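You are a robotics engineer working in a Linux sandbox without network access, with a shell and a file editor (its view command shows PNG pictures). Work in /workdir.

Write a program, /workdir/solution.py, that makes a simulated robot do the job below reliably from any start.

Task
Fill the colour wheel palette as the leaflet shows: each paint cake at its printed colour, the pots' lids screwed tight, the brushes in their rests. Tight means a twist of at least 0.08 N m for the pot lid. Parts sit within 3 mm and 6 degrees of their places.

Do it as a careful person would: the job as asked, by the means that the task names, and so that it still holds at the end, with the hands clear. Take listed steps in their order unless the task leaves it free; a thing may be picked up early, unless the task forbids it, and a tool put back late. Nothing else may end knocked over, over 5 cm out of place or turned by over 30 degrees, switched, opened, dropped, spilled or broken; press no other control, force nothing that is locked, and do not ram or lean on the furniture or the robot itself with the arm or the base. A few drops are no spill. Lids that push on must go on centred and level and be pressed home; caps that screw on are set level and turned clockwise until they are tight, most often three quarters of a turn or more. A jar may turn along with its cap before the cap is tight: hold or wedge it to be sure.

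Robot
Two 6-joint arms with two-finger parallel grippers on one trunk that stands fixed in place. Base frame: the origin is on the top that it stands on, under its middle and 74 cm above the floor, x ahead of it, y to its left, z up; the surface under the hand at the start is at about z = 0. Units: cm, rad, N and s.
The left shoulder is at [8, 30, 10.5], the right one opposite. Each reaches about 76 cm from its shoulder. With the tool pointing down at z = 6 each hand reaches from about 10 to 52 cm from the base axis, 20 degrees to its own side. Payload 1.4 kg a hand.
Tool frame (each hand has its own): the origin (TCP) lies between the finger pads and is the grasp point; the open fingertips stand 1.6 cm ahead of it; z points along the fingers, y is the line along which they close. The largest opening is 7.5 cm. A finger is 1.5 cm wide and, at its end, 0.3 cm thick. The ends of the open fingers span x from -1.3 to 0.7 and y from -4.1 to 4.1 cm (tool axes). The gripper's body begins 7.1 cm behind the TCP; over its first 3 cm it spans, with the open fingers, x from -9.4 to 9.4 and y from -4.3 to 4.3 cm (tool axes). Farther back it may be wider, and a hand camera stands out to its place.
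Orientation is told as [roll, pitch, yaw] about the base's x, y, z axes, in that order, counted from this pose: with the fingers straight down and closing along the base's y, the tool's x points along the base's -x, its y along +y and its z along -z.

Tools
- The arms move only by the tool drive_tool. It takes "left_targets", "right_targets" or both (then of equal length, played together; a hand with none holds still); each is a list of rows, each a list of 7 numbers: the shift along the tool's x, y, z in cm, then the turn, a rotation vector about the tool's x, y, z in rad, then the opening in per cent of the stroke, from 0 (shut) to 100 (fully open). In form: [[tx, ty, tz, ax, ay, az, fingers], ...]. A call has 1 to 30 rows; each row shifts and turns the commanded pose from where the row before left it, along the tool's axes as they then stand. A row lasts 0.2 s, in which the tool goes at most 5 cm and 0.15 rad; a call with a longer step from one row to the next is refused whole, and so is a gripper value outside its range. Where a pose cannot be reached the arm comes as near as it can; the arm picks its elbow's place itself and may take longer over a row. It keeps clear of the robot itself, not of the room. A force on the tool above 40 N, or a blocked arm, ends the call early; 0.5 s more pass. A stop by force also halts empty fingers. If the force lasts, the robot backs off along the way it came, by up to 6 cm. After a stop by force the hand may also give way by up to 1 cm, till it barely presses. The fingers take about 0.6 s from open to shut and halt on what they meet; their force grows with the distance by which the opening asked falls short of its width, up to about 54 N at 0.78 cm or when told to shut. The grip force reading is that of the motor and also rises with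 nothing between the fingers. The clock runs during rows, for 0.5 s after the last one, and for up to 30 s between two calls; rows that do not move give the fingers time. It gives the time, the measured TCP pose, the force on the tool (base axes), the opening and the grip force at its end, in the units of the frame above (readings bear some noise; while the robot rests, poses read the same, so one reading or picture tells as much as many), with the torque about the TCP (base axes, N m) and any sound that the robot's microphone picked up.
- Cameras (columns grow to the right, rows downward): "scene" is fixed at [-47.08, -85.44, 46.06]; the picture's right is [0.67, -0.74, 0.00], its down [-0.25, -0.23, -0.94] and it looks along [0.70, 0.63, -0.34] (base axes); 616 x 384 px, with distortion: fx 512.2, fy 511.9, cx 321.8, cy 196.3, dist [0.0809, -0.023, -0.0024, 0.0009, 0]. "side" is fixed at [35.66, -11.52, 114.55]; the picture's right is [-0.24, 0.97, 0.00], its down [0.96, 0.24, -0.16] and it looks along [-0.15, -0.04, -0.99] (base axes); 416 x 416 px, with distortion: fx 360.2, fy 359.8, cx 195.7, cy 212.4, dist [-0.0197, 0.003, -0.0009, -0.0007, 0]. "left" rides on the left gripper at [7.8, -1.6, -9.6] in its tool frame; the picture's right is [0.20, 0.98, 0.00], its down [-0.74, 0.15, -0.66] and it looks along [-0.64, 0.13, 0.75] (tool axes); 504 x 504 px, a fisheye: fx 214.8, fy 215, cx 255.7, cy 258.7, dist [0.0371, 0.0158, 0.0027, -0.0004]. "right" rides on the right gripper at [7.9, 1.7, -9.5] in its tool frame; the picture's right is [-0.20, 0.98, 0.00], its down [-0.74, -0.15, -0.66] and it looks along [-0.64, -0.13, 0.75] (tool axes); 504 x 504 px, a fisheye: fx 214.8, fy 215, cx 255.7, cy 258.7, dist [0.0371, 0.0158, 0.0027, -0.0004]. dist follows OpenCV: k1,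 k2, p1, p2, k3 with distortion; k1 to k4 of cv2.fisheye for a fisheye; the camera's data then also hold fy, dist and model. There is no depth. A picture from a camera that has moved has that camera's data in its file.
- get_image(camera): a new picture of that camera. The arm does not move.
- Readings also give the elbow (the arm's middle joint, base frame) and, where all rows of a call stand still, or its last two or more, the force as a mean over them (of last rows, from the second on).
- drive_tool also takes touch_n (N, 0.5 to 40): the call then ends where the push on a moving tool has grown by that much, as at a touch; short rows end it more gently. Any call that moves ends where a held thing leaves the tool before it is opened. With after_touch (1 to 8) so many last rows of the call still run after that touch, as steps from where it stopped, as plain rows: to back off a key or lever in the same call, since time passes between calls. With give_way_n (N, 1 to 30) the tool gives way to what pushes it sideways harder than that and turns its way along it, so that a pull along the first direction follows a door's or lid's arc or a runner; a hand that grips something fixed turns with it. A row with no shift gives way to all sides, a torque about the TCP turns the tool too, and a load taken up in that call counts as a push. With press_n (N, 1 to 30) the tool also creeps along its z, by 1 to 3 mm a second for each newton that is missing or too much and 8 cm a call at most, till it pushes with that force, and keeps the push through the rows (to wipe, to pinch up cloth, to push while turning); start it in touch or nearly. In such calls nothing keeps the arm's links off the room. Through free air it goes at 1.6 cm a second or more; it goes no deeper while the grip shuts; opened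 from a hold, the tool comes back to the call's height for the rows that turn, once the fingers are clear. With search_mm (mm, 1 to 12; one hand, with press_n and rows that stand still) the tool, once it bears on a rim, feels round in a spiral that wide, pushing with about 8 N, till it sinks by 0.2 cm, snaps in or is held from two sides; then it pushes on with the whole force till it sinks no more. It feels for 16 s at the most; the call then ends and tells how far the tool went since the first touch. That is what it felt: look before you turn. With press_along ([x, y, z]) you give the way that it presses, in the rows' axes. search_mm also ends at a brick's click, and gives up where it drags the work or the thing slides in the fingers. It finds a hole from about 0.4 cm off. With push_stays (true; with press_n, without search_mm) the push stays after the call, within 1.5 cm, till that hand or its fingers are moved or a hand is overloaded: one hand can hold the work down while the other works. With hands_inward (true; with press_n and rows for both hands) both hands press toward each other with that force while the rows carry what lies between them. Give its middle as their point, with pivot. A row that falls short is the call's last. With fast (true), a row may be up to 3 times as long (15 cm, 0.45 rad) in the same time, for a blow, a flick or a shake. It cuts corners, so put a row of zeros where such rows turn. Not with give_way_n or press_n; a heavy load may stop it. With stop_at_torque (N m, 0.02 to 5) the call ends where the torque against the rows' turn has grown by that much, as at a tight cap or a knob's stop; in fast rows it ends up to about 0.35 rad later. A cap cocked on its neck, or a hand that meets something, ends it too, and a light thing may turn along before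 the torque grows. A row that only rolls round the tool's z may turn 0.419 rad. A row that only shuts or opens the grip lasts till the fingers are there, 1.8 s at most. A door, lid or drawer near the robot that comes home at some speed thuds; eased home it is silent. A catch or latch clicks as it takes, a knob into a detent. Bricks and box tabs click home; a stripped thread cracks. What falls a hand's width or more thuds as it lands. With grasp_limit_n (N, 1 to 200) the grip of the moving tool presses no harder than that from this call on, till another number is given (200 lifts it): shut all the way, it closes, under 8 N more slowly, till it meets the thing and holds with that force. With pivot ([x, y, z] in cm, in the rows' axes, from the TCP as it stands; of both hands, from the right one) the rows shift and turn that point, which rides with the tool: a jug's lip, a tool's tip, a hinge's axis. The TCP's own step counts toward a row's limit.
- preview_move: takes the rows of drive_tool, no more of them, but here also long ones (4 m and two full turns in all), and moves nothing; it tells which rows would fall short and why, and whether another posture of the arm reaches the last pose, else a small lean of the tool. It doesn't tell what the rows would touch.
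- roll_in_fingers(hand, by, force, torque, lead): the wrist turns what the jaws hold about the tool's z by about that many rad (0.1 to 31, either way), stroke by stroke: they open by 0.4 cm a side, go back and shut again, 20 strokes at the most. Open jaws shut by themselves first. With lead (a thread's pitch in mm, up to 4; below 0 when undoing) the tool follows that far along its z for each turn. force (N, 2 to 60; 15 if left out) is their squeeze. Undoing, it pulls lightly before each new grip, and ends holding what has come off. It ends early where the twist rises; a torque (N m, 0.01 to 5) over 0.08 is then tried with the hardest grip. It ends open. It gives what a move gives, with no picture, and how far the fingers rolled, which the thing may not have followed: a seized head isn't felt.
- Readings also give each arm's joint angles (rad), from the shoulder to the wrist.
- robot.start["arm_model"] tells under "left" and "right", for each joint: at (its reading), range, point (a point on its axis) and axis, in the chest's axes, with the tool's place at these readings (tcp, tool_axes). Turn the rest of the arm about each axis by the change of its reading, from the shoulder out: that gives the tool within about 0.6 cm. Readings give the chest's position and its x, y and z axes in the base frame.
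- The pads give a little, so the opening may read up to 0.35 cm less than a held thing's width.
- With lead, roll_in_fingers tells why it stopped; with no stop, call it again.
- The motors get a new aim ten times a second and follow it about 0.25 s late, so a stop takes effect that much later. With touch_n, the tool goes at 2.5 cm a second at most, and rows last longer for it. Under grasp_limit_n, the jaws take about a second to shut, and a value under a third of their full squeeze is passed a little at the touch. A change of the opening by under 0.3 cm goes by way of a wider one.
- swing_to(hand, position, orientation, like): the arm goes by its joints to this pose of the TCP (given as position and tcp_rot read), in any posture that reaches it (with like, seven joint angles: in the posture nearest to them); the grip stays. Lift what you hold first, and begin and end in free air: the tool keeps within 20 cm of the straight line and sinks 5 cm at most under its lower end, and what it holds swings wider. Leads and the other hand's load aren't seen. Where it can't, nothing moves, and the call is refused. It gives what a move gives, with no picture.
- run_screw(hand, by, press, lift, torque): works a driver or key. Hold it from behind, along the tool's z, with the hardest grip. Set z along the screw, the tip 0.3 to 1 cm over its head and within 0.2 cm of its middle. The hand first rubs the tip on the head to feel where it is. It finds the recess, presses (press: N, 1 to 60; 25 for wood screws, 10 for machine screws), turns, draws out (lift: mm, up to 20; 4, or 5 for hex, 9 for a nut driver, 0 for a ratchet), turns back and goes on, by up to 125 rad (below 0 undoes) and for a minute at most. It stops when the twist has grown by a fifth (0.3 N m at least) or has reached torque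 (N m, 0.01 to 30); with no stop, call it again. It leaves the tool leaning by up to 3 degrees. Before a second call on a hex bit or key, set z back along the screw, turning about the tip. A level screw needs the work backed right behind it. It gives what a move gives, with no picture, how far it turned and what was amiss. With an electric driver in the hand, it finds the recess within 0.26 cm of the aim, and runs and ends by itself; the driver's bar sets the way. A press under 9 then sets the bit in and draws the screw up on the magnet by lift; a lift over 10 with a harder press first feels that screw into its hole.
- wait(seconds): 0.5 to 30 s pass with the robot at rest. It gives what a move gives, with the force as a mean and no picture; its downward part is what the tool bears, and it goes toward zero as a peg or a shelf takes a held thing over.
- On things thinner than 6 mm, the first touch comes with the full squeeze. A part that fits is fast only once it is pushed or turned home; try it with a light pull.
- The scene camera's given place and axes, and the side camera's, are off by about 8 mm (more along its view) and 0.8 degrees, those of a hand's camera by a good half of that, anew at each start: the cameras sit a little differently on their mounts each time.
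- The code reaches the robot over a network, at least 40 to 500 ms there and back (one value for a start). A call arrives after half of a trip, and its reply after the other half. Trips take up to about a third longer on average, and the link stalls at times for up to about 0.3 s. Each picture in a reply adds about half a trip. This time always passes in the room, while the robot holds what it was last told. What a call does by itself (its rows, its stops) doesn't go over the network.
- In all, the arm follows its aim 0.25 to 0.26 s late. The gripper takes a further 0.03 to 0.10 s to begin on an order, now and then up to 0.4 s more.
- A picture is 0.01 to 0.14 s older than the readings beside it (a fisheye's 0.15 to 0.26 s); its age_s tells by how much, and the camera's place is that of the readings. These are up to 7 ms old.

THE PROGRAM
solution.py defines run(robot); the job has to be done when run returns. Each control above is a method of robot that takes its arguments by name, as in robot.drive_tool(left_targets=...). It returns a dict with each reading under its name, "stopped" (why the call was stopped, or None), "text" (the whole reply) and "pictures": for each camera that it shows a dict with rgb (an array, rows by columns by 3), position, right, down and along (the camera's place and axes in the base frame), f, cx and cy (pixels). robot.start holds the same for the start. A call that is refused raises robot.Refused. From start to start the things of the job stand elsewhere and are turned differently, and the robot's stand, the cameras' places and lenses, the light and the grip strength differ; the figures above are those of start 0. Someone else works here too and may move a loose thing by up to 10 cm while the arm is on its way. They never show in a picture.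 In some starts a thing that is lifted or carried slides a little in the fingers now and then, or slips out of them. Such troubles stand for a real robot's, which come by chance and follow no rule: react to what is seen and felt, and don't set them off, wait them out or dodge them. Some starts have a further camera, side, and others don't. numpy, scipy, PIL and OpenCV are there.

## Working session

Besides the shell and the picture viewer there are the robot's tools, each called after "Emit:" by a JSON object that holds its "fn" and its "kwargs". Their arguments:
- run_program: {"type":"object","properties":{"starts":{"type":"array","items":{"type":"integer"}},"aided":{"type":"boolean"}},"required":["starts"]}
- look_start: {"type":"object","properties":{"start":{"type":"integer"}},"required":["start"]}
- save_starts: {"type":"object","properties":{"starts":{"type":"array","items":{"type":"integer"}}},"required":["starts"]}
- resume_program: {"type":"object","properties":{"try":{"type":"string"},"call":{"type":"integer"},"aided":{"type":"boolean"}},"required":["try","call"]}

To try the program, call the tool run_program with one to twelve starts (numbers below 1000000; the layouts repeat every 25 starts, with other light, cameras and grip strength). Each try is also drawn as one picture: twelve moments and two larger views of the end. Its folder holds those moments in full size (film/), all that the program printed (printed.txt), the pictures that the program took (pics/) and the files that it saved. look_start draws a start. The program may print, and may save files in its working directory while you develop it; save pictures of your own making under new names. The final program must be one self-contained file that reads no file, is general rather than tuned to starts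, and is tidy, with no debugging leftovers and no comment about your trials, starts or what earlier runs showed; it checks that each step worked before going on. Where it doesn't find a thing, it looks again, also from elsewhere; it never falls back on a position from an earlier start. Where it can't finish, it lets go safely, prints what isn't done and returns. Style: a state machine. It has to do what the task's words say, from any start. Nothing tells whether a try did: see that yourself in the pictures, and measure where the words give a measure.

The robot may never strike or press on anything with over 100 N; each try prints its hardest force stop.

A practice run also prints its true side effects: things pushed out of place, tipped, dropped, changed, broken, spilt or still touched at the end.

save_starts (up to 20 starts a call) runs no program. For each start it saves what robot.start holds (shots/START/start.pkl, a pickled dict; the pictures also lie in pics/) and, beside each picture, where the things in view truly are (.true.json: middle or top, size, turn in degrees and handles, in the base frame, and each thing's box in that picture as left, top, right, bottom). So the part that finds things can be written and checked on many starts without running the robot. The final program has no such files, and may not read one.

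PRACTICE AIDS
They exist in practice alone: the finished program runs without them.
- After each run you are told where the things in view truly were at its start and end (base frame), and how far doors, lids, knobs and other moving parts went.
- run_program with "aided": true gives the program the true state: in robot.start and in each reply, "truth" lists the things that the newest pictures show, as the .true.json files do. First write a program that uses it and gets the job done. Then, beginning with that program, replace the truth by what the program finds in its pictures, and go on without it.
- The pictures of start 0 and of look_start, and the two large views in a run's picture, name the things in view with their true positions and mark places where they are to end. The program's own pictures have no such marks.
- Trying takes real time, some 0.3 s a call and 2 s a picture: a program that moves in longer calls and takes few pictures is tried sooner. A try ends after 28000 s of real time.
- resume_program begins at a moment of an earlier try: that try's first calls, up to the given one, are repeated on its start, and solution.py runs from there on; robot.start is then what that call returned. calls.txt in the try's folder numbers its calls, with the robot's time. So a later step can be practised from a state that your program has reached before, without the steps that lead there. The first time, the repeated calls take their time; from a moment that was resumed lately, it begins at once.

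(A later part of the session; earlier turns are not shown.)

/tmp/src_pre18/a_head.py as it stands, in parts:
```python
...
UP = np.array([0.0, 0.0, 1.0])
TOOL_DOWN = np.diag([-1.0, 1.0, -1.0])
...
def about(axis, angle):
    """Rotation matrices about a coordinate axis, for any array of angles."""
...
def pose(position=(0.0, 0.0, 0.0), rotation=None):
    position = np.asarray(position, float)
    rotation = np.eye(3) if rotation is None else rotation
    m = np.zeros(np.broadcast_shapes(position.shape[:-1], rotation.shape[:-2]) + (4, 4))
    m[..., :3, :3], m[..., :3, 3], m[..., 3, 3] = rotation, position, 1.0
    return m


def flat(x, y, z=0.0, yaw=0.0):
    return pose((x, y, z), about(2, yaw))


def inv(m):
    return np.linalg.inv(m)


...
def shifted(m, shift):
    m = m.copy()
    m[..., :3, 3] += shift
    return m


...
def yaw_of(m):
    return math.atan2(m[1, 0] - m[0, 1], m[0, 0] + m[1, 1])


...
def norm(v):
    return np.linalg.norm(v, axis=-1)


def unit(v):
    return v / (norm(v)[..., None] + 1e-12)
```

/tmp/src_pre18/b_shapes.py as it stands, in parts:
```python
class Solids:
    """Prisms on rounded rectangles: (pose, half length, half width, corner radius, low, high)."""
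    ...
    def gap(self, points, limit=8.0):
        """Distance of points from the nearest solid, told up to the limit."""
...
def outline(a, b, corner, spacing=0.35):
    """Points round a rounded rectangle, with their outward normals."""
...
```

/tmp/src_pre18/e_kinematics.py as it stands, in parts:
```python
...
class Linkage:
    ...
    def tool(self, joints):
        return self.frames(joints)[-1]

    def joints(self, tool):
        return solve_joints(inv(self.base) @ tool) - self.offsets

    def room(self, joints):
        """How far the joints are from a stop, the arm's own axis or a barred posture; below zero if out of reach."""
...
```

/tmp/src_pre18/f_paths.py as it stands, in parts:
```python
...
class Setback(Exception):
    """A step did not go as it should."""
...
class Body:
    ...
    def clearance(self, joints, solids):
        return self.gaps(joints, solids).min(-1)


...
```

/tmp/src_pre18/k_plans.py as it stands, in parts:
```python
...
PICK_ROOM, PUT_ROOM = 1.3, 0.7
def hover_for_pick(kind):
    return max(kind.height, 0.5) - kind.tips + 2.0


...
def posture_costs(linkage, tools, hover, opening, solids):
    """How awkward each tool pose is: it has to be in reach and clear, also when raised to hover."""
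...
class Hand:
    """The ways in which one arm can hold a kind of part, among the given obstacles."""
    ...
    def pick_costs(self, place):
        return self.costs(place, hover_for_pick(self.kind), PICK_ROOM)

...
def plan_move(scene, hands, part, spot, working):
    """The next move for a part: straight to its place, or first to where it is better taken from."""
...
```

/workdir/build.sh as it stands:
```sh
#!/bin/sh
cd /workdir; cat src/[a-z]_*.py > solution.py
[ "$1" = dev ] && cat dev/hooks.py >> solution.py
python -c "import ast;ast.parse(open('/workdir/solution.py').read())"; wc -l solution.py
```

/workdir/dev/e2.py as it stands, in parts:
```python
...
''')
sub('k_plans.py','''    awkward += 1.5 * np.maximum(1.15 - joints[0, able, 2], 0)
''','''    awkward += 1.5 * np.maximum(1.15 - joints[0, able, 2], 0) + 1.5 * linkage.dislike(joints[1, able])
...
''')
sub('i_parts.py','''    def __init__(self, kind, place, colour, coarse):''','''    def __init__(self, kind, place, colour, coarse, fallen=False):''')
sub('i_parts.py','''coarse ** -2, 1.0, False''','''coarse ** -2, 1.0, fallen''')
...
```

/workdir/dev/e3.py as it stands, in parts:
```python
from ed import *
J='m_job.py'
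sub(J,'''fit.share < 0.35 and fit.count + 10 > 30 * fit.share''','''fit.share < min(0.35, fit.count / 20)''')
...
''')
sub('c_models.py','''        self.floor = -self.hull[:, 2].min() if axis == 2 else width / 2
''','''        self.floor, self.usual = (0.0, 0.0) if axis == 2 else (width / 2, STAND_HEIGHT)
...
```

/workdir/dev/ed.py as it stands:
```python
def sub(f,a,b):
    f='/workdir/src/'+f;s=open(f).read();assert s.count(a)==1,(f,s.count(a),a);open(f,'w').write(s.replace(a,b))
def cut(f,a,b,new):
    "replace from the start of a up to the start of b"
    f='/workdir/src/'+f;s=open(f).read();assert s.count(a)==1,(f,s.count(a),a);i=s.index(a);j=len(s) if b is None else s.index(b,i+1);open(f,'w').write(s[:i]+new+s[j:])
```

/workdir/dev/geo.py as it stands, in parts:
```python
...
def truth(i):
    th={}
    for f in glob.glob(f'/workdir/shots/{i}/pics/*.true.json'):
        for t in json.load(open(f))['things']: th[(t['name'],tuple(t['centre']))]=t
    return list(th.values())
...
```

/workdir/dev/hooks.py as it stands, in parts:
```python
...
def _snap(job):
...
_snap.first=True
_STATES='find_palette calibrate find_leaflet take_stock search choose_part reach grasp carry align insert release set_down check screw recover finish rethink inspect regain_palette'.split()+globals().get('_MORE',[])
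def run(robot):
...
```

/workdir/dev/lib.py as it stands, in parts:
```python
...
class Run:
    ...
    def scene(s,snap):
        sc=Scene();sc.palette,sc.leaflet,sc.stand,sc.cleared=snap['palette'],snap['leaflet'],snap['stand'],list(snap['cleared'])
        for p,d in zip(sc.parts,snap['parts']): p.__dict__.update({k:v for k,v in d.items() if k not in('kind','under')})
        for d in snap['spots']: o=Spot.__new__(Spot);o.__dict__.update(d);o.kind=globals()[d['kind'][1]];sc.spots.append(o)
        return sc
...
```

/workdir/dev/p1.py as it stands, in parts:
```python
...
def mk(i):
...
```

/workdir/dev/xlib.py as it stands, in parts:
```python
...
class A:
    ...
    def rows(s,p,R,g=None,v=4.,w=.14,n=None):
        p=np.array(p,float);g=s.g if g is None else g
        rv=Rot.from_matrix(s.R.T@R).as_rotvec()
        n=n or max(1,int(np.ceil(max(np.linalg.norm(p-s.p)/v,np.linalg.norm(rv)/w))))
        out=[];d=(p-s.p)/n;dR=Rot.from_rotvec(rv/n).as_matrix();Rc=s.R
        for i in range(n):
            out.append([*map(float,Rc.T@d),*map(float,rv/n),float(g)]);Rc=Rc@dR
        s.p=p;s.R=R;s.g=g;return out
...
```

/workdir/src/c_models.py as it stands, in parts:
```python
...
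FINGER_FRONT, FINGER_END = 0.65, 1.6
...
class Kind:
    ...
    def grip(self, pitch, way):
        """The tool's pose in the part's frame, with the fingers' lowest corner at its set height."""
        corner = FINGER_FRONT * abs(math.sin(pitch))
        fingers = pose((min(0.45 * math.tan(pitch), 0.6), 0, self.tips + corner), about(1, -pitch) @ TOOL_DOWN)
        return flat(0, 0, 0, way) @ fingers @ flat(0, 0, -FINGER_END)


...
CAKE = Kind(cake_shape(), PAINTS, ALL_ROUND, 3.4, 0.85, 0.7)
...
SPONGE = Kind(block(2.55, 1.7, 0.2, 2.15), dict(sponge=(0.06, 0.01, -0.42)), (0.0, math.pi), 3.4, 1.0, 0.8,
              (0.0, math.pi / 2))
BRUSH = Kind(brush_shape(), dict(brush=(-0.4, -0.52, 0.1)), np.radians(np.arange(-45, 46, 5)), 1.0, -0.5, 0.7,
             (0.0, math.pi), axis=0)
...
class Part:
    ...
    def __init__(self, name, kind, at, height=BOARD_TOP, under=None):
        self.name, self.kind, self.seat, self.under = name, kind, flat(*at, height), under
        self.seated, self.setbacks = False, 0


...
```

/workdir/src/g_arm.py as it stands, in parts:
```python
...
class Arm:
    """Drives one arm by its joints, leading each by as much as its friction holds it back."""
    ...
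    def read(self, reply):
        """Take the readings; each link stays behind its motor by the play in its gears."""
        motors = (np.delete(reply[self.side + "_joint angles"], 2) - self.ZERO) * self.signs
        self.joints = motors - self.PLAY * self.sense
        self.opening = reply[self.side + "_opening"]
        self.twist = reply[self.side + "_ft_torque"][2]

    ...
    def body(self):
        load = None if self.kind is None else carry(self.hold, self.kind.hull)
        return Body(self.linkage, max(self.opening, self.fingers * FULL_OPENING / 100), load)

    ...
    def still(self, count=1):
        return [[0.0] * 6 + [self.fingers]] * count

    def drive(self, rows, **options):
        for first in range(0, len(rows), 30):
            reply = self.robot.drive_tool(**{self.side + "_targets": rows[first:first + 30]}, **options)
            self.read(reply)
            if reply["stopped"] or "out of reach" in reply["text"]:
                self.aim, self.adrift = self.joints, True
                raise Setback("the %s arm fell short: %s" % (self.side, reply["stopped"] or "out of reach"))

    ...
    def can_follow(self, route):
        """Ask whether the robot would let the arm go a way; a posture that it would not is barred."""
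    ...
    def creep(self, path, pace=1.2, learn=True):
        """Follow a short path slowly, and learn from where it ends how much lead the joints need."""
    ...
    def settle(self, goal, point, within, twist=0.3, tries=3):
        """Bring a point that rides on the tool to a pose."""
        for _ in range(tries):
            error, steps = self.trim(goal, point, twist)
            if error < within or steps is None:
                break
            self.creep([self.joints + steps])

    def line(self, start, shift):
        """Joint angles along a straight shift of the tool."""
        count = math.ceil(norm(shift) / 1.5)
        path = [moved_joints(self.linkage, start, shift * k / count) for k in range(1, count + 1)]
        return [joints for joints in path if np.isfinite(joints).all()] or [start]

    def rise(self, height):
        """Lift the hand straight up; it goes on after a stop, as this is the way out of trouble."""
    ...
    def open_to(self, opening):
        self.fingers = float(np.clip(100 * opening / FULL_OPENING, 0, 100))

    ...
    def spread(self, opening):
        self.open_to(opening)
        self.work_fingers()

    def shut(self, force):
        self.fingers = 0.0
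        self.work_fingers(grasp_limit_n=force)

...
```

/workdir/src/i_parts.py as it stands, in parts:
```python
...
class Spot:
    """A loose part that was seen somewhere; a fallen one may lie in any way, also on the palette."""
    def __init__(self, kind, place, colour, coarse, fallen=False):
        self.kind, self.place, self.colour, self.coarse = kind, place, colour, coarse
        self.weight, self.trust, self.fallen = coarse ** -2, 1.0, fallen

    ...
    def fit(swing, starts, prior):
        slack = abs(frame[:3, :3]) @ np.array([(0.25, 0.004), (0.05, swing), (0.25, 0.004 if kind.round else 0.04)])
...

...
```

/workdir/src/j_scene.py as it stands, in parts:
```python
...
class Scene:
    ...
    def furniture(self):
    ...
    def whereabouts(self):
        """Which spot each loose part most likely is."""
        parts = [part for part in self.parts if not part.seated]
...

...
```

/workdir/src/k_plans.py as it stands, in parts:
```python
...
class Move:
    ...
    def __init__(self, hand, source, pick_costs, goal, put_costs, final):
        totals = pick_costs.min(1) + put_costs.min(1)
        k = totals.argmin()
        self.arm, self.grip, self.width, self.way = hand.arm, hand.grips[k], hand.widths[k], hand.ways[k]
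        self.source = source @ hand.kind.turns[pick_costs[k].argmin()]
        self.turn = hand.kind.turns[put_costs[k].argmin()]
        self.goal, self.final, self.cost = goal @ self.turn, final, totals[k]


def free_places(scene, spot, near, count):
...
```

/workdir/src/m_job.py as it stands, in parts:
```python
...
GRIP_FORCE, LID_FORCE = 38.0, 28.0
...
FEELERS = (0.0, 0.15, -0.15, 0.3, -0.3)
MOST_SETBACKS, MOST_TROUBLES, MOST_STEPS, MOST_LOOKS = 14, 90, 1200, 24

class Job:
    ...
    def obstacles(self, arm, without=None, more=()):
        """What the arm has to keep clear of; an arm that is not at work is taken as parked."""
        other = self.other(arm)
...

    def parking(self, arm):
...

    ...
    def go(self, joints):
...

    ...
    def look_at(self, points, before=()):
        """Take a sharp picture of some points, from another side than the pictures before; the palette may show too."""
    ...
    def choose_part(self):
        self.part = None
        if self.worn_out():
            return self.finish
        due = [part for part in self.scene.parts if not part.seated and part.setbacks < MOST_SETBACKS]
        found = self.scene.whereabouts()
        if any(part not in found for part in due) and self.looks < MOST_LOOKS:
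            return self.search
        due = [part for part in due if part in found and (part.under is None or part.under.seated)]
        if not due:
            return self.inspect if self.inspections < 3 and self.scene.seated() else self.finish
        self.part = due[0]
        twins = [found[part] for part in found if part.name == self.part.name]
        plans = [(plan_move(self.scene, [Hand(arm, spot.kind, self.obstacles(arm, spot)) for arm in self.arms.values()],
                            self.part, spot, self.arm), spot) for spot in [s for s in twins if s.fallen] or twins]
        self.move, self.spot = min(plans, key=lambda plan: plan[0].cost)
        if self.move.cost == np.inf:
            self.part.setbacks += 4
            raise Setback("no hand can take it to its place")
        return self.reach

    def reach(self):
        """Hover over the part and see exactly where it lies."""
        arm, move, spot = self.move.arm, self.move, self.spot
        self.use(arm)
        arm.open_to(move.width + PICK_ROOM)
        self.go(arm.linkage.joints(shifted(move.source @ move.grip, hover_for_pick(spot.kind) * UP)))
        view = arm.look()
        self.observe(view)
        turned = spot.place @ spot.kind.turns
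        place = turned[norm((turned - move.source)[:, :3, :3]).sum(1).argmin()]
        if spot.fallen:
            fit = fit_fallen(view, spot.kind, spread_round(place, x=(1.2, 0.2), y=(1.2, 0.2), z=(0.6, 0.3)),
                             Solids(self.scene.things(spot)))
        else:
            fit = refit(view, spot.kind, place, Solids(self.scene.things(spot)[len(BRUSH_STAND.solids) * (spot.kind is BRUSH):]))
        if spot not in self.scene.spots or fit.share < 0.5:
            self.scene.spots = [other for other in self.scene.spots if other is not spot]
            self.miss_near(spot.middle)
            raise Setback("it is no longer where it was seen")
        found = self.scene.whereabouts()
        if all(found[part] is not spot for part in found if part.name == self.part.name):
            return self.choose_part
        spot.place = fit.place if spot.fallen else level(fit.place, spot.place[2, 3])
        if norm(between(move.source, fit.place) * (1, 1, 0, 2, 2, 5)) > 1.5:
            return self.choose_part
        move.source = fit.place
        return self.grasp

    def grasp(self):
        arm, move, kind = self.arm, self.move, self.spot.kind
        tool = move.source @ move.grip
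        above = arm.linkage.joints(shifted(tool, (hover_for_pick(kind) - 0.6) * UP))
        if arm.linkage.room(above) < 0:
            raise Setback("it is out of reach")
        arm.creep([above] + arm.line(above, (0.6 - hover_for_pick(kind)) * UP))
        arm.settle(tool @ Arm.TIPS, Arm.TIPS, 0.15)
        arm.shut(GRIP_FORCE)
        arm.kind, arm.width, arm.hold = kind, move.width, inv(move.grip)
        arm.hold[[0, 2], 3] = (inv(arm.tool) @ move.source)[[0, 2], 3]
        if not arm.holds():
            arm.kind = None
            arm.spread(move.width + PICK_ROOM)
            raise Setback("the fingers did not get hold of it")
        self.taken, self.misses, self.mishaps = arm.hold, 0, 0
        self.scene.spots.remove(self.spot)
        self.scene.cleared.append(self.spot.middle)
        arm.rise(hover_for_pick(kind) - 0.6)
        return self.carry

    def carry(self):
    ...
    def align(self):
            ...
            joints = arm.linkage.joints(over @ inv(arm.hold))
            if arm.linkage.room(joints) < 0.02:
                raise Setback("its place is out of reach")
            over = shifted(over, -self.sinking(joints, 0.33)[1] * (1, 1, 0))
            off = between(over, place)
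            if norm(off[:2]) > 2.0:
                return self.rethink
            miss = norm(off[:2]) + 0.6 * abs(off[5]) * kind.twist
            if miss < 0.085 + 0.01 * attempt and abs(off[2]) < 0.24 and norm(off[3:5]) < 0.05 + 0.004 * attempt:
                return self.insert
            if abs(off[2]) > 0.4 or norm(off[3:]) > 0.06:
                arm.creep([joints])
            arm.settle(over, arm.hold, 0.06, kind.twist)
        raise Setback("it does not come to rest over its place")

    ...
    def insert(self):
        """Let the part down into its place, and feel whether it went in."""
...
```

```bash
cd /workdir/dev; cat > e40.py <<'E'
from ed import *
s=open('/workdir/src/k_plans.py').read()
s+='''

class Drag:
    """Shut fingertips, pressed on a part that no hand can take, draw it to where one can."""

    LEANS = np.array([about(2, heading) @ about(1, -tilt) @ about(2, roll) @ TOOL_DOWN
                      for tilt in np.radians((0, 15, 30, 45, 56, 63, 68))
                      for heading in np.radians(np.arange(0, 360, 30) if tilt else [0])
                      for roll in np.radians(np.arange(0, 360, 30))])

    def __init__(self, hand, spot, shift, onward):
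        linkage = hand.arm.linkage
        outward = spot.middle - linkage.base[:3, 3]
        rotations = about(2, math.atan2(outward[1], outward[0])) @ self.LEANS
        top = np.r_[(spot.middle + 0.5 * unit(shift))[:2], carry(spot.place, spot.kind.hull)[:, 2].max()]
        tools = pose(top + np.outer(FINGER_FRONT * abs(rotations[:, 2, 0]), UP), rotations) @ inv(Arm.TIPS)
        costs = posture_costs(linkage, tools, hover_for_pick(spot.kind), 0.0, hand.solids)
        able = costs < np.inf
        for share in (0.5, 1.0):
            costs[able] += posture_costs(linkage, shifted(tools[able], share * shift), 2.0, 0.0, hand.solids) / 2
        self.arm, self.source, self.shift, self.opening = hand.arm, spot.place, shift, 0.0
        self.tool, self.cost = tools[costs.argmin()], costs.min() + onward
        self.grip = inv(self.source) @ self.tool


def plan_drag(scene, hands, spot):
    """The best way to draw a part out, or None."""
    things, hull = Solids(scene.furniture() + scene.things(spot)), carry(spot.place, spot.kind.hull)
    choices = []
    for way, length in itertools.product(about(2, np.arange(16) * math.pi / 8)[:, :, 0], (3.0, 5.5, 8.0, 11.0)):
        along = np.linspace(0, length, 12)
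        gaps = things.gap(hull + along[:, None, None] * way).min(1)
        if (gaps >= np.minimum(gaps[0] - 0.3 + 0.2 * along, 1.0)).all():
            costs = [hand.pick_costs(shifted(spot.place, length * way)).min() for hand in hands]
            choices.append((min(costs) + 0.25 * length, length * way))
    choices = sorted((choice for choice in choices if choice[0] < np.inf), key=lambda choice: choice[0])
    drags = [Drag(hand, spot, shift, cost) for cost, shift in choices[:12] for hand in hands]
    return min((drag for drag in drags if drag.cost < np.inf), key=lambda drag: drag.cost, default=None)
'''
open('/workdir/src/k_plans.py','w').write(s)
sub('k_plans.py','''        self.goal, self.final, self.cost = goal @ self.turn, final, totals[k]
''','''        self.goal, self.final, self.cost = goal @ self.turn, final, totals[k]
        self.opening = self.width + PICK_ROOM
''')
cut('m_job.py','''        plans = [(plan_move(''','''    def reach(self):''','''        plans = []
        for spot in [spot for spot in twins if spot.fallen] or twins:
            hands = [Hand(arm, spot.kind, self.obstacles(arm, spot)) for arm in self.arms.values()]
            move = plan_move(self.scene, hands, self.part, spot, self.arm)
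            if move.cost > AWKWARD - 1.5 * spot.fumbles and spot.kind is not BRUSH and self.part.drags < MOST_DRAGS:
                drag = plan_drag(self.scene, hands, spot)
                move = drag if drag and drag.cost < move.cost + 1.5 * spot.fumbles else move
            plans.append((move, spot))
        self.move, self.spot = min(plans, key=lambda plan: plan[0].cost + 20 * isinstance(plan[0], Drag))
        if self.move.cost == np.inf:
            self.part.setbacks += 4
            raise Setback("no hand can take it to its place")
        return self.reach

''')
sub('m_job.py','''        arm.open_to(move.width + PICK_ROOM)
        self.go(''','''        arm.open_to(move.opening)
        self.go(''')
sub('m_job.py','''        move.source = fit.place
        return self.grasp
''','''        move.source = fit.place
        return self.drag if isinstance(move, Drag) else self.grasp

    def drag(self):
        """Press on the part and draw it along the table; the next look tells how far it has followed."""
        arm, move = self.arm, self.move
        self.part.drags += 1
        over = pose(carry(move.source, move.grip[:3, 3]) + UP, move.tool[:3, :3])
        above = arm.linkage.joints(over)
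        if arm.linkage.room(above) < 0:
            raise Setback("it is out of reach")
        arm.creep([above])
        arm.settle(over @ Arm.TIPS, Arm.TIPS, 0.25)
        down = arm.line(arm.joints, -(1.0 + DRAG_DEPTH) * UP)
        arm.creep(down, 0.6, False)
        arm.creep(down[-1:] + arm.line(down[-1], move.shift), 0.7, False)
        arm.rise(3.0)
        self.spot.place, self.spot.fumbles = shifted(self.spot.place, move.shift), 0
        return self.choose_part
''')
sub('m_job.py','''MOST_SETBACKS, MOST_TROUBLES''','''DRAG_DEPTH, AWKWARD, MOST_DRAGS = 1.2, 14.0, 5
MOST_SETBACKS, MOST_TROUBLES''')
sub('c_models.py','self.seated, self.setbacks = False, 0','self.seated, self.setbacks, self.drags = False, 0, 0')
sub('i_parts.py','self.weight, self.trust, self.fallen = coarse ** -2, 1.0, fallen','self.weight, self.trust, self.fallen, self.fumbles = coarse ** -2, 1.0, fallen, 0')
cut('m_job.py','''        above = arm.linkage.joints(shifted(tool, (hover_for_pick(kind) - 0.6) * UP))''','''        arm.kind, arm.width, arm.hold = kind''','''        above = arm.linkage.joints(shifted(tool, (hover_for_pick(kind) - 0.6) * UP))
        path = [above] + arm.line(above, (0.6 - hover_for_pick(kind)) * UP)
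        self.spot.fumbles += 1
        if arm.linkage.room(above) < 0 or not arm.can_follow(path):
            raise Setback("it is out of reach")
        arm.creep(path)
        arm.settle(tool @ Arm.TIPS, Arm.TIPS, 0.15)
        arm.shut(GRIP_FORCE)
''')
sub('m_job.py','''            arm.spread(move.width + PICK_ROOM)''','''            arm.spread(move.opening)''')
sub('m_job.py','''        self.taken, self.misses, self.mishaps = arm.hold, 0, 0
''','''        self.taken, self.misses, self.mishaps, self.spot.fumbles = arm.hold, 0, 0, 0
''')
sub('m_job.py','''            if miss < 0.085 + 0.01 * attempt and abs(off[2]) < 0.24 and norm(off[3:5]) < 0.05 + 0.004 * attempt:''',
'''            ease = 0.01 * attempt + 0.06 * max(attempt - 5, 0)
            if miss < 0.085 + ease and abs(off[2]) < 0.24 + ease / 2 and norm(off[3:5]) < 0.05 + 0.4 * ease:''')
E
python e40.py; cat > p2.py <<'E'
from p1 import *
for i,names in ((2,['sponge']),(11,['lid']),(15,['red','teal'])):
    job=mk(i);sc=job.scene
    for a in job.arms.values(): a.joints=job.parking(a)
    for part,spot in sc.whereabouts().items():
        if part.name in names:
            t=time.time();hands=[Hand(a,part.kind,job.obstacles(a,spot)) for a in job.arms.values()]
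            m=plan_move(sc,hands,part,spot,job.arm);print(i,part.name,spot.middle,m.cost)
            if m.cost>14:
                d=plan_drag(sc,hands,spot)
                print('  ',d and (d.arm.side,round(d.cost,1),d.shift,d.tool[:3,2],d.tool[:3,0],d.arm.linkage.joints(d.tool)),round(time.time()-t))
E
python p2.py; grep -n "rail\|low, self.high\|self.low" ../src/e_kinematics.py | head
```

```text
2 sponge [ 78.831 -39.118   1.064] inf
   None 0
11 lid [ 56.62  -25.407   0.799] 4.0939261829598514
15 red [  6.3 -41.9   0.9] inf
   ('right', np.float64(2.3), array([-0., -3.,  0.]), array([-0.007,  0.259, -0.966]), array([0.854, 0.505, 0.129]), array([-1.742, -0.129,  2.374,  1.153,  0.05 ,  0.858])) 2
15 teal [ -2.1 -36.4   0.9] inf
   ('right', np.float64(2.2), array([-2.772, -1.148,  0.   ]), array([ 0.185,  0.465, -0.866]), array([-0.187,  0.882,  0.433]), array([-2.101,  0.109,  2.309,  1.243,  0.076, -0.655])) 1
44:        self.low = np.array([-2.58 if sign > 0 else -3.01, -1.53, 0.04, -1.53, -1.53, -2.05])
70:        stops = np.minimum(joints - self.low, self.high - joints).min(-1)
```

```bash
cd /workdir/dev; cat > p3.py <<'E'
from p1 import *
job=mk(2);sc=job.scene
for a in job.arms.values(): a.joints=job.parking(a)
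spot=[s for s in sc.spots if s.kind is SPONGE][0]
print(sc.palette[:2,3],yaw_of(sc.palette),carry(inv(sc.palette),spot.middle),yaw_of(spot.place),carry(inv(sc.leaflet),spot.middle))
things=Solids(sc.furniture()+sc.things(spot));print(things.gap(carry(spot.place,SPONGE.hull)).min())
for s in sc.spots:
    if norm(s.middle-spot.middle)<25: print(s.middle)
h=Hand(job.arms['right'],SPONGE,job.obstacles(job.arms['right'],spot))
for L in (3,5,8,11,14,17):
  print(L,[round(h.pick_costs(shifted(spot.place,L*np.array([-math.cos(a),math.sin(a),0]))).min(),1) for a in np.radians([-45,-22,0,22,45])],[round(things.gap(carry(spot.place,SPONGE.hull)+L*np.array([-math.cos(a),math.sin(a),0])).min(),1) for a in np.radians([-45,-22,0,22,45])])
E
python p3.py | sed 's/np.float64//g'; ls ../shots/2/pics
```

```text
[ 34.4 -18.4] -0.7504915783575618 [46.624 15.15   1.064] 1.1327531607595058 [46.624 -2.55   1.064]
5.945638581814391
[ 78.831 -39.118   1.064]
[ 64.4   -32.057   1.481]
[ 58.473 -40.661   0.483]
3 [(inf), (inf), (inf), (inf), (inf)] [(4.9), (3.9), (3.2), (3.0), (3.4)]
5 [(inf), (inf), (inf), (inf), (inf)] [(4.2), (2.5), (1.4), (1.0), (2.3)]
8 [(inf), (2.7), (2.5), (inf), (inf)] [(3.8), (0.7), (0.2), (0.1), (2.2)]
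11 [(inf), (2.4), (4.0), (2.2), (inf)] [(5.0), (2.0), (0.2), (0.1), (2.0)]
14 [(2.8), (inf), (2.4), (1.6), (2.2)] [(7.2), (4.2), (1.2), (0.2), (1.9)]
17 [(inf), (inf), (2.8), (1.7), (2.2)] [(8.0), (2.5), (-0.2), (0.2), (1.8)]
000_left.json
000_left.png
000_left.true.json
000_right.json
000_right.png
000_right.true.json
000_scene.json
000_scene.png
000_scene.true.json
000_side.json
000_side.png
000_side.true.json
```

```bash
cd /workdir/dev; cat > e41.py <<'E'
from ed import *
sub('k_plans.py','np.arange(16) * math.pi / 8)[:, :, 0], (3.0, 5.5, 8.0, 11.0)):','np.arange(32) * math.pi / 16)[:, :, 0], (3.5, 5.0, 7.0, 9.0, 11.0)):')
sub('k_plans.py','''        if (gaps >= np.minimum(gaps[0] - 0.3 + 0.2 * along, 1.0)).all():''','''        squeeze = (np.minimum(gaps[0] + 0.3 * along, 2.0) - gaps).max()
        if squeeze < 1.5 and gaps.min() > min(gaps[0] - 0.2, 0.4):''')
sub('k_plans.py','min(costs) + 0.25 * length,','min(costs) + 0.25 * length + 2.0 * squeeze,')
E
python e41.py; python p2.py | sed 's/np.float64//g'
```

```text
2 sponge [ 78.831 -39.118   1.064] inf
   ('right', (5.8), array([-7.483, -5.   ,  0.   ]), array([ 0.884, -0.111, -0.454]), array([-0.118,  0.888, -0.446]), array([-0.196,  1.187,  0.796,  0.06 , -0.064,  1.015])) 1
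11 lid [ 56.62  -25.407   0.799] 4.0939261829598514
15 red [  6.3 -41.9   0.9] inf
   ('right', (2.4), array([-0. , -3.5,  0. ]), array([-0.007,  0.259, -0.966]), array([0.854, 0.505, 0.129]), array([-1.742, -0.129,  2.374,  1.153,  0.05 ,  0.858])) 5
15 teal [ -2.1 -36.4   0.9] inf
   ('right', (1.0), array([-3.234, -1.339,  0.   ]), array([ 0.185,  0.465, -0.866]), array([-0.187,  0.882,  0.433]), array([-2.101,  0.109,  2.309,  1.243,  0.076, -0.655])) 3
```

```bash
cd /workdir/dev; cat > drops.py <<'E'


_MORE=['drag']
def _prepare(job):
    "dev only: do only some parts, or let parts fall on the way and take pictures of them"
    tr=[t for t in job.robot.start.get('truth',[]) if 'palette' in t['name']]
    here=lambda c: tr and norm(np.subtract(tr[0]['centre'][:2],c))<.3
    for c,names in _ONLY:
        if here(c):
            for p in job.scene.parts:
                if p.name not in names: p.setbacks=99
            job.inspections=9;return
    if not any(map(here,_DROP)): return
    rng=np.random.default_rng(int(abs(tr[0]['centre'][0]*10+tr[0]['centre'][1]*70)));carry0=job.carry;job.inspections=9
    for p in job.scene.parts: p.under=None
    for k in rng.permutation(12)[:5]: job.scene.parts[k].setbacks=99
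    job.scene.parts[14].setbacks=job.scene.parts[16].setbacks=99
    def dropping():
        arm,part=job.arm,job.part;kind=arm.kind
        if kind is CAKE or kind is BRUSH:
            def dr(rows,**kw):
                del arm.drive;n=min(len(rows)-1,int(rng.uniform(6,26)));arm.open_to(arm.width+1.2);arm.kind=None
                arm.drive(rows[:n]);arm.drive(arm.still(2))
            arm.drive=dr
            try: carry0()
            except Setback: pass
            arm.__dict__.pop('drive',None)
        else:
            T0=arm.tool
            for _ in range(200):
                q=arm.linkage.joints(shifted(T0,(rng.normal(0,2),rng.normal(0,2),rng.uniform(3,8)))@pose(rotation=about(1,rng.choice([-1,1])*rng.uniform(.7,1.5))))
                if arm.linkage.room(q)>.1 and arm.body().clearance(q,job.obstacles(arm))>1.5: break
            try: job.go(q)
            except Setback: pass
        arm.spread(arm.width+2.0)
        arm.kind=None;arm.aim,arm.adrift=arm.joints,True;arm.rise(2.0);at=arm.tool[:3,3]*(1,1,0)+UP;eyes=[];part.setbacks=99
        job.robot.log.append(('state',dict(name='dropped',n=job.robot.n,snap=_snap(job)),None));_T('dropped',part.name,at,arm.tool[2,3])
        for k in range(3):
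            v=job.look_at(at+outline(*[(9,6,3)[k]]*3,3.)[0],eyes);eyes.append(v.eye)
            t=[t for n,kw,r in job.robot.log[-30:] if n=='get_image' for t in r.get('truth',[]) if t['name'].startswith(dict(dish='mixing',pot='water').get(part.name,part.name))]
            if t:
                t=min(t,key=lambda t:norm(np.array(t['centre'])-at));at=np.array(t['centre'])
        if t: _T('   lies',t['centre'],t['tilt'])
        job.scene.spots.append(Spot(kind,flat(*at)@flat(0,0,-.6),np.array([5.,5,5]),.05,True))
        return job.choose_part
    job.carry=dropping
E
python - <<'E'
import sys;sys.path.insert(0,'/workdir/dev')
import geo
c={i:[t['centre'][:2] for t in geo.truth(i) if 'palette' in t['name']][0] for i in range(25)}
print(c)
E
sed -i "s/+globals().get('_MORE',\[\])/+['drag']/" hooks.py
```

```text
{0: [31.7, -18.6], 1: [36.3, -18.8], 2: [34.4, -18.4], 3: [34.0, -23.0], 4: [34.0, -18.0], 5: [35.3, -11.1], 6: [31.7, -24.6], 7: [34.0, -18.0], 8: [35.2, -23.6], 9: [30.5, -17.9], 10: [34.0, -8.0], 11: [37.3, -9.8], 12: [29.0, -23.0], 13: [34.0, -18.0], 14: [34.0, -8.0], 15: [28.5, -23.0], 16: [29.0, -23.6], 17: [27.7, -25.6], 18: [34.9, -8.6], 19: [35.2, -17.6], 20: [31.3, -14.5], 21: [29.0, -23.0], 22: [32.7, -19.4], 23: [35.7, -8.8], 24: [34.0, -18.0]}
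```

```bash
cd /workdir; ./build.sh dev; cat dev/drops.py >> solution.py; cat >> solution.py <<'E'
_ONLY=[((34.4,-18.4),['sponge','purple']),((37.3,-9.8),['lid','pot','brush']),((28.5,-23.0),['red','teal','purple'])]
_DROP=[(31.7,-18.6),(34.0,-23.0),(30.5,-17.9),(35.2,-17.6),(32.7,-19.4),(35.7,-8.8)]
E
cd dev; sed -n 1,200p mock.py | wc -l; grep -n "argv\|^if\|^for" mock.py | head
```

```text
2388 solution.py
41
40:if __name__=='__main__':
41:    Pool(2).map(one,[int(a) for a in sys.argv[1:]],1)
```

```bash
cd /workdir/dev; cat mock.py; timeout 400 python mock.py 2 15 2>&1 | tail -20 | cut -c1-250
```

```text
import lib
from lib import *
import p1,copy,io,contextlib
from multiprocessing import Pool
class Mock:
    class Refused(Exception): pass
    def __init__(s):
        s.start=p1.R.start;s.K={k:Linkage(k) for k in SIDES};s.cmd={k:reading_pose(s.start,k) for k in SIDES};s.q={k:s.K[k].joints(s.cmd[k]) for k in SIDES};s.op={k:7.5 for k in SIDES};s.t=0;s.n=0;s.pics=0;s.rng=np.random.default_rng(0)
    def drive_tool(s,**kw):
        side='left' if 'left_targets' in kw else 'right';rows=kw[side+'_targets'];assert 1<=len(rows)<=30
        for r in rows:
            assert norm(np.array(r[:3]))<=5 and norm(np.array(r[3:6]))<=.15 and np.isfinite(r).all(),r
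            s.cmd[side]=nudged(s.cmd[side],np.array(r[:6]));a=s.K[side].joints(s.cmd[side]);assert s.K[side].room(a)>-.01,a
            d=Arm.FRICTION*.9+Arm.SCATTER*s.rng.normal(size=6)*.8+.002;s.q[side]=np.clip(s.q[side],a-d,a+d)
            s.op[side]=r[6]*.075 if r[6]>0 else s.job.move.width-.1
        s.t+=.2*len(rows)+.75;s.n+=1
        T=s.K[side].tool(s.q[side]);e=Rotation.from_matrix(T[:3,:3]@TOOL_DOWN).as_euler('xyz')
        return {'stopped':None,'text':'',side+'_ft_torque':[0,0,s.tw(rows)],side+'_joint angles':np.insert(s.q[side]*np.where([1,0,0,0,1,1],SIDES[side],1)+(0,0,0,0,math.pi/2,0),2,0).tolist(),side+'_opening':s.op[side],side+'_position':T[:3,3],side+'_tcp_rot':e}
    def swing_to(s,hand,position,orientation,like):
        s.cmd[hand]=pose(position,Rotation.from_euler('xyz',orientation).as_matrix()@TOOL_DOWN);return s.drive_tool(**{hand+'_targets':s.job.arms[hand].still()})
    def preview_move(s,**kw): assert 1<=len(list(kw.values())[0])<=30;return {'text':'ok'}
    def tw(s,rows):
        a=s.job.arm
        if a.kind is LID and a.fingers==0 and norm((a.tool@a.hold-s.job.scene.palette@s.job.part.seat)[:3,3])<.6: s.tot=getattr(s,'tot',0)+sum(r[5] for r in rows)
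        elif a.kind is None: s.tot=0
        return .4 if getattr(s,'tot',0)>9.4 else 0
    def get_image(s,camera): s.pics+=1;return s.start
lib.refit=lambda v,k,p,*a,**kw:Fit(p,1,100)
lib.fit_shape=lambda v,s,p,*a,**kw:Fit(p,1,200)
lib.follow_palette=lambda v,p,*a,**kw:Fit(p,1,200)
lib.fit_seated=lambda v,k,p,*a:Fit(p,1,100)
Scene.observe=lambda *a:None
def one(i):
    j0=p1.mk(i);R=Mock();job=Job(R);R.job=job;job.scene=j0.scene;t=time.time();job.looks=99
    job.find_palette=job.take_stock;o=io.StringIO()
    with contextlib.redirect_stdout(o if __name__=="__main__" else sys.stdout):
        try: job.run()
        except Exception: import traceback;print(traceback.format_exc()[-900:])
    print(i,'cpu',round(time.time()-t),'sim',round(R.t),'calls',R.n,'pics',R.pics,o.getvalue().replace('\n',' | '),flush=True)
if __name__=='__main__':
    Pool(2).map(one,[int(a) for a in sys.argv[1:]],1)
15 cpu 6 sim 43 calls 21 pics 8 pot.kind) * UP))) |     ~~~~~~~^^^^^^^^^^^^^^^^^^^^^^^^^^^^^^^^^^^^^^^^^^^^^^^^^^^^^^^^^^^^^^^^^^^^^^^^^^^^^^^^^^^^^^ |   File "/workdir/src/m_job.py", line 75, in go |     self.arm.travel(joints, self.obstacles(self.a
2 cpu 43 sim 696 calls 296 pics 114 pot.kind) * UP))) |     ~~~~~~~^^^^^^^^^^^^^^^^^^^^^^^^^^^^^^^^^^^^^^^^^^^^^^^^^^^^^^^^^^^^^^^^^^^^^^^^^^^^^^^^^^^^^^ |   File "/workdir/src/m_job.py", line 75, in go |     self.arm.travel(joints, self.obstacles(se
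```

```bash
cd /workdir/dev; sed -i 's/print(traceback.format_exc()\[-900:\])/print(traceback.format_exc()[-200:])/' mock.py; sed -i 's/assert norm(np.array(r\[:3\]))<=5 and/assert norm(np.array(r[:3]))<=5 and/' mock.py; timeout 400 python mock.py 15 2>&1 | tail -20 | cut -c1-450
```

```text
15 cpu 5 sim 43 calls 21 pics 8 py", line 15, in drive_tool |     s.op[side]=r[6]*.075 if r[6]>0 else s.job.move.width-.1 |                                         ^^^^^^^^^^^^^^^^ | AttributeError: 'Drag' object has no attribute 'width' |  | 
```

```bash
cd /workdir/dev; sed -i 's/else s.job.move.width-.1/else getattr(s.job.move,"width",.1)-.1/' mock.py; timeout 400 python mock.py 15 2 2>&1 | tail -20 | cut -c1-450
```

```text
15 cpu 47 sim 1114 calls 462 pics 169 not done: sponge, brush, brush, lid, lid | 
2 cpu 65 sim 1140 calls 486 pics 167 not done: brush | 
```

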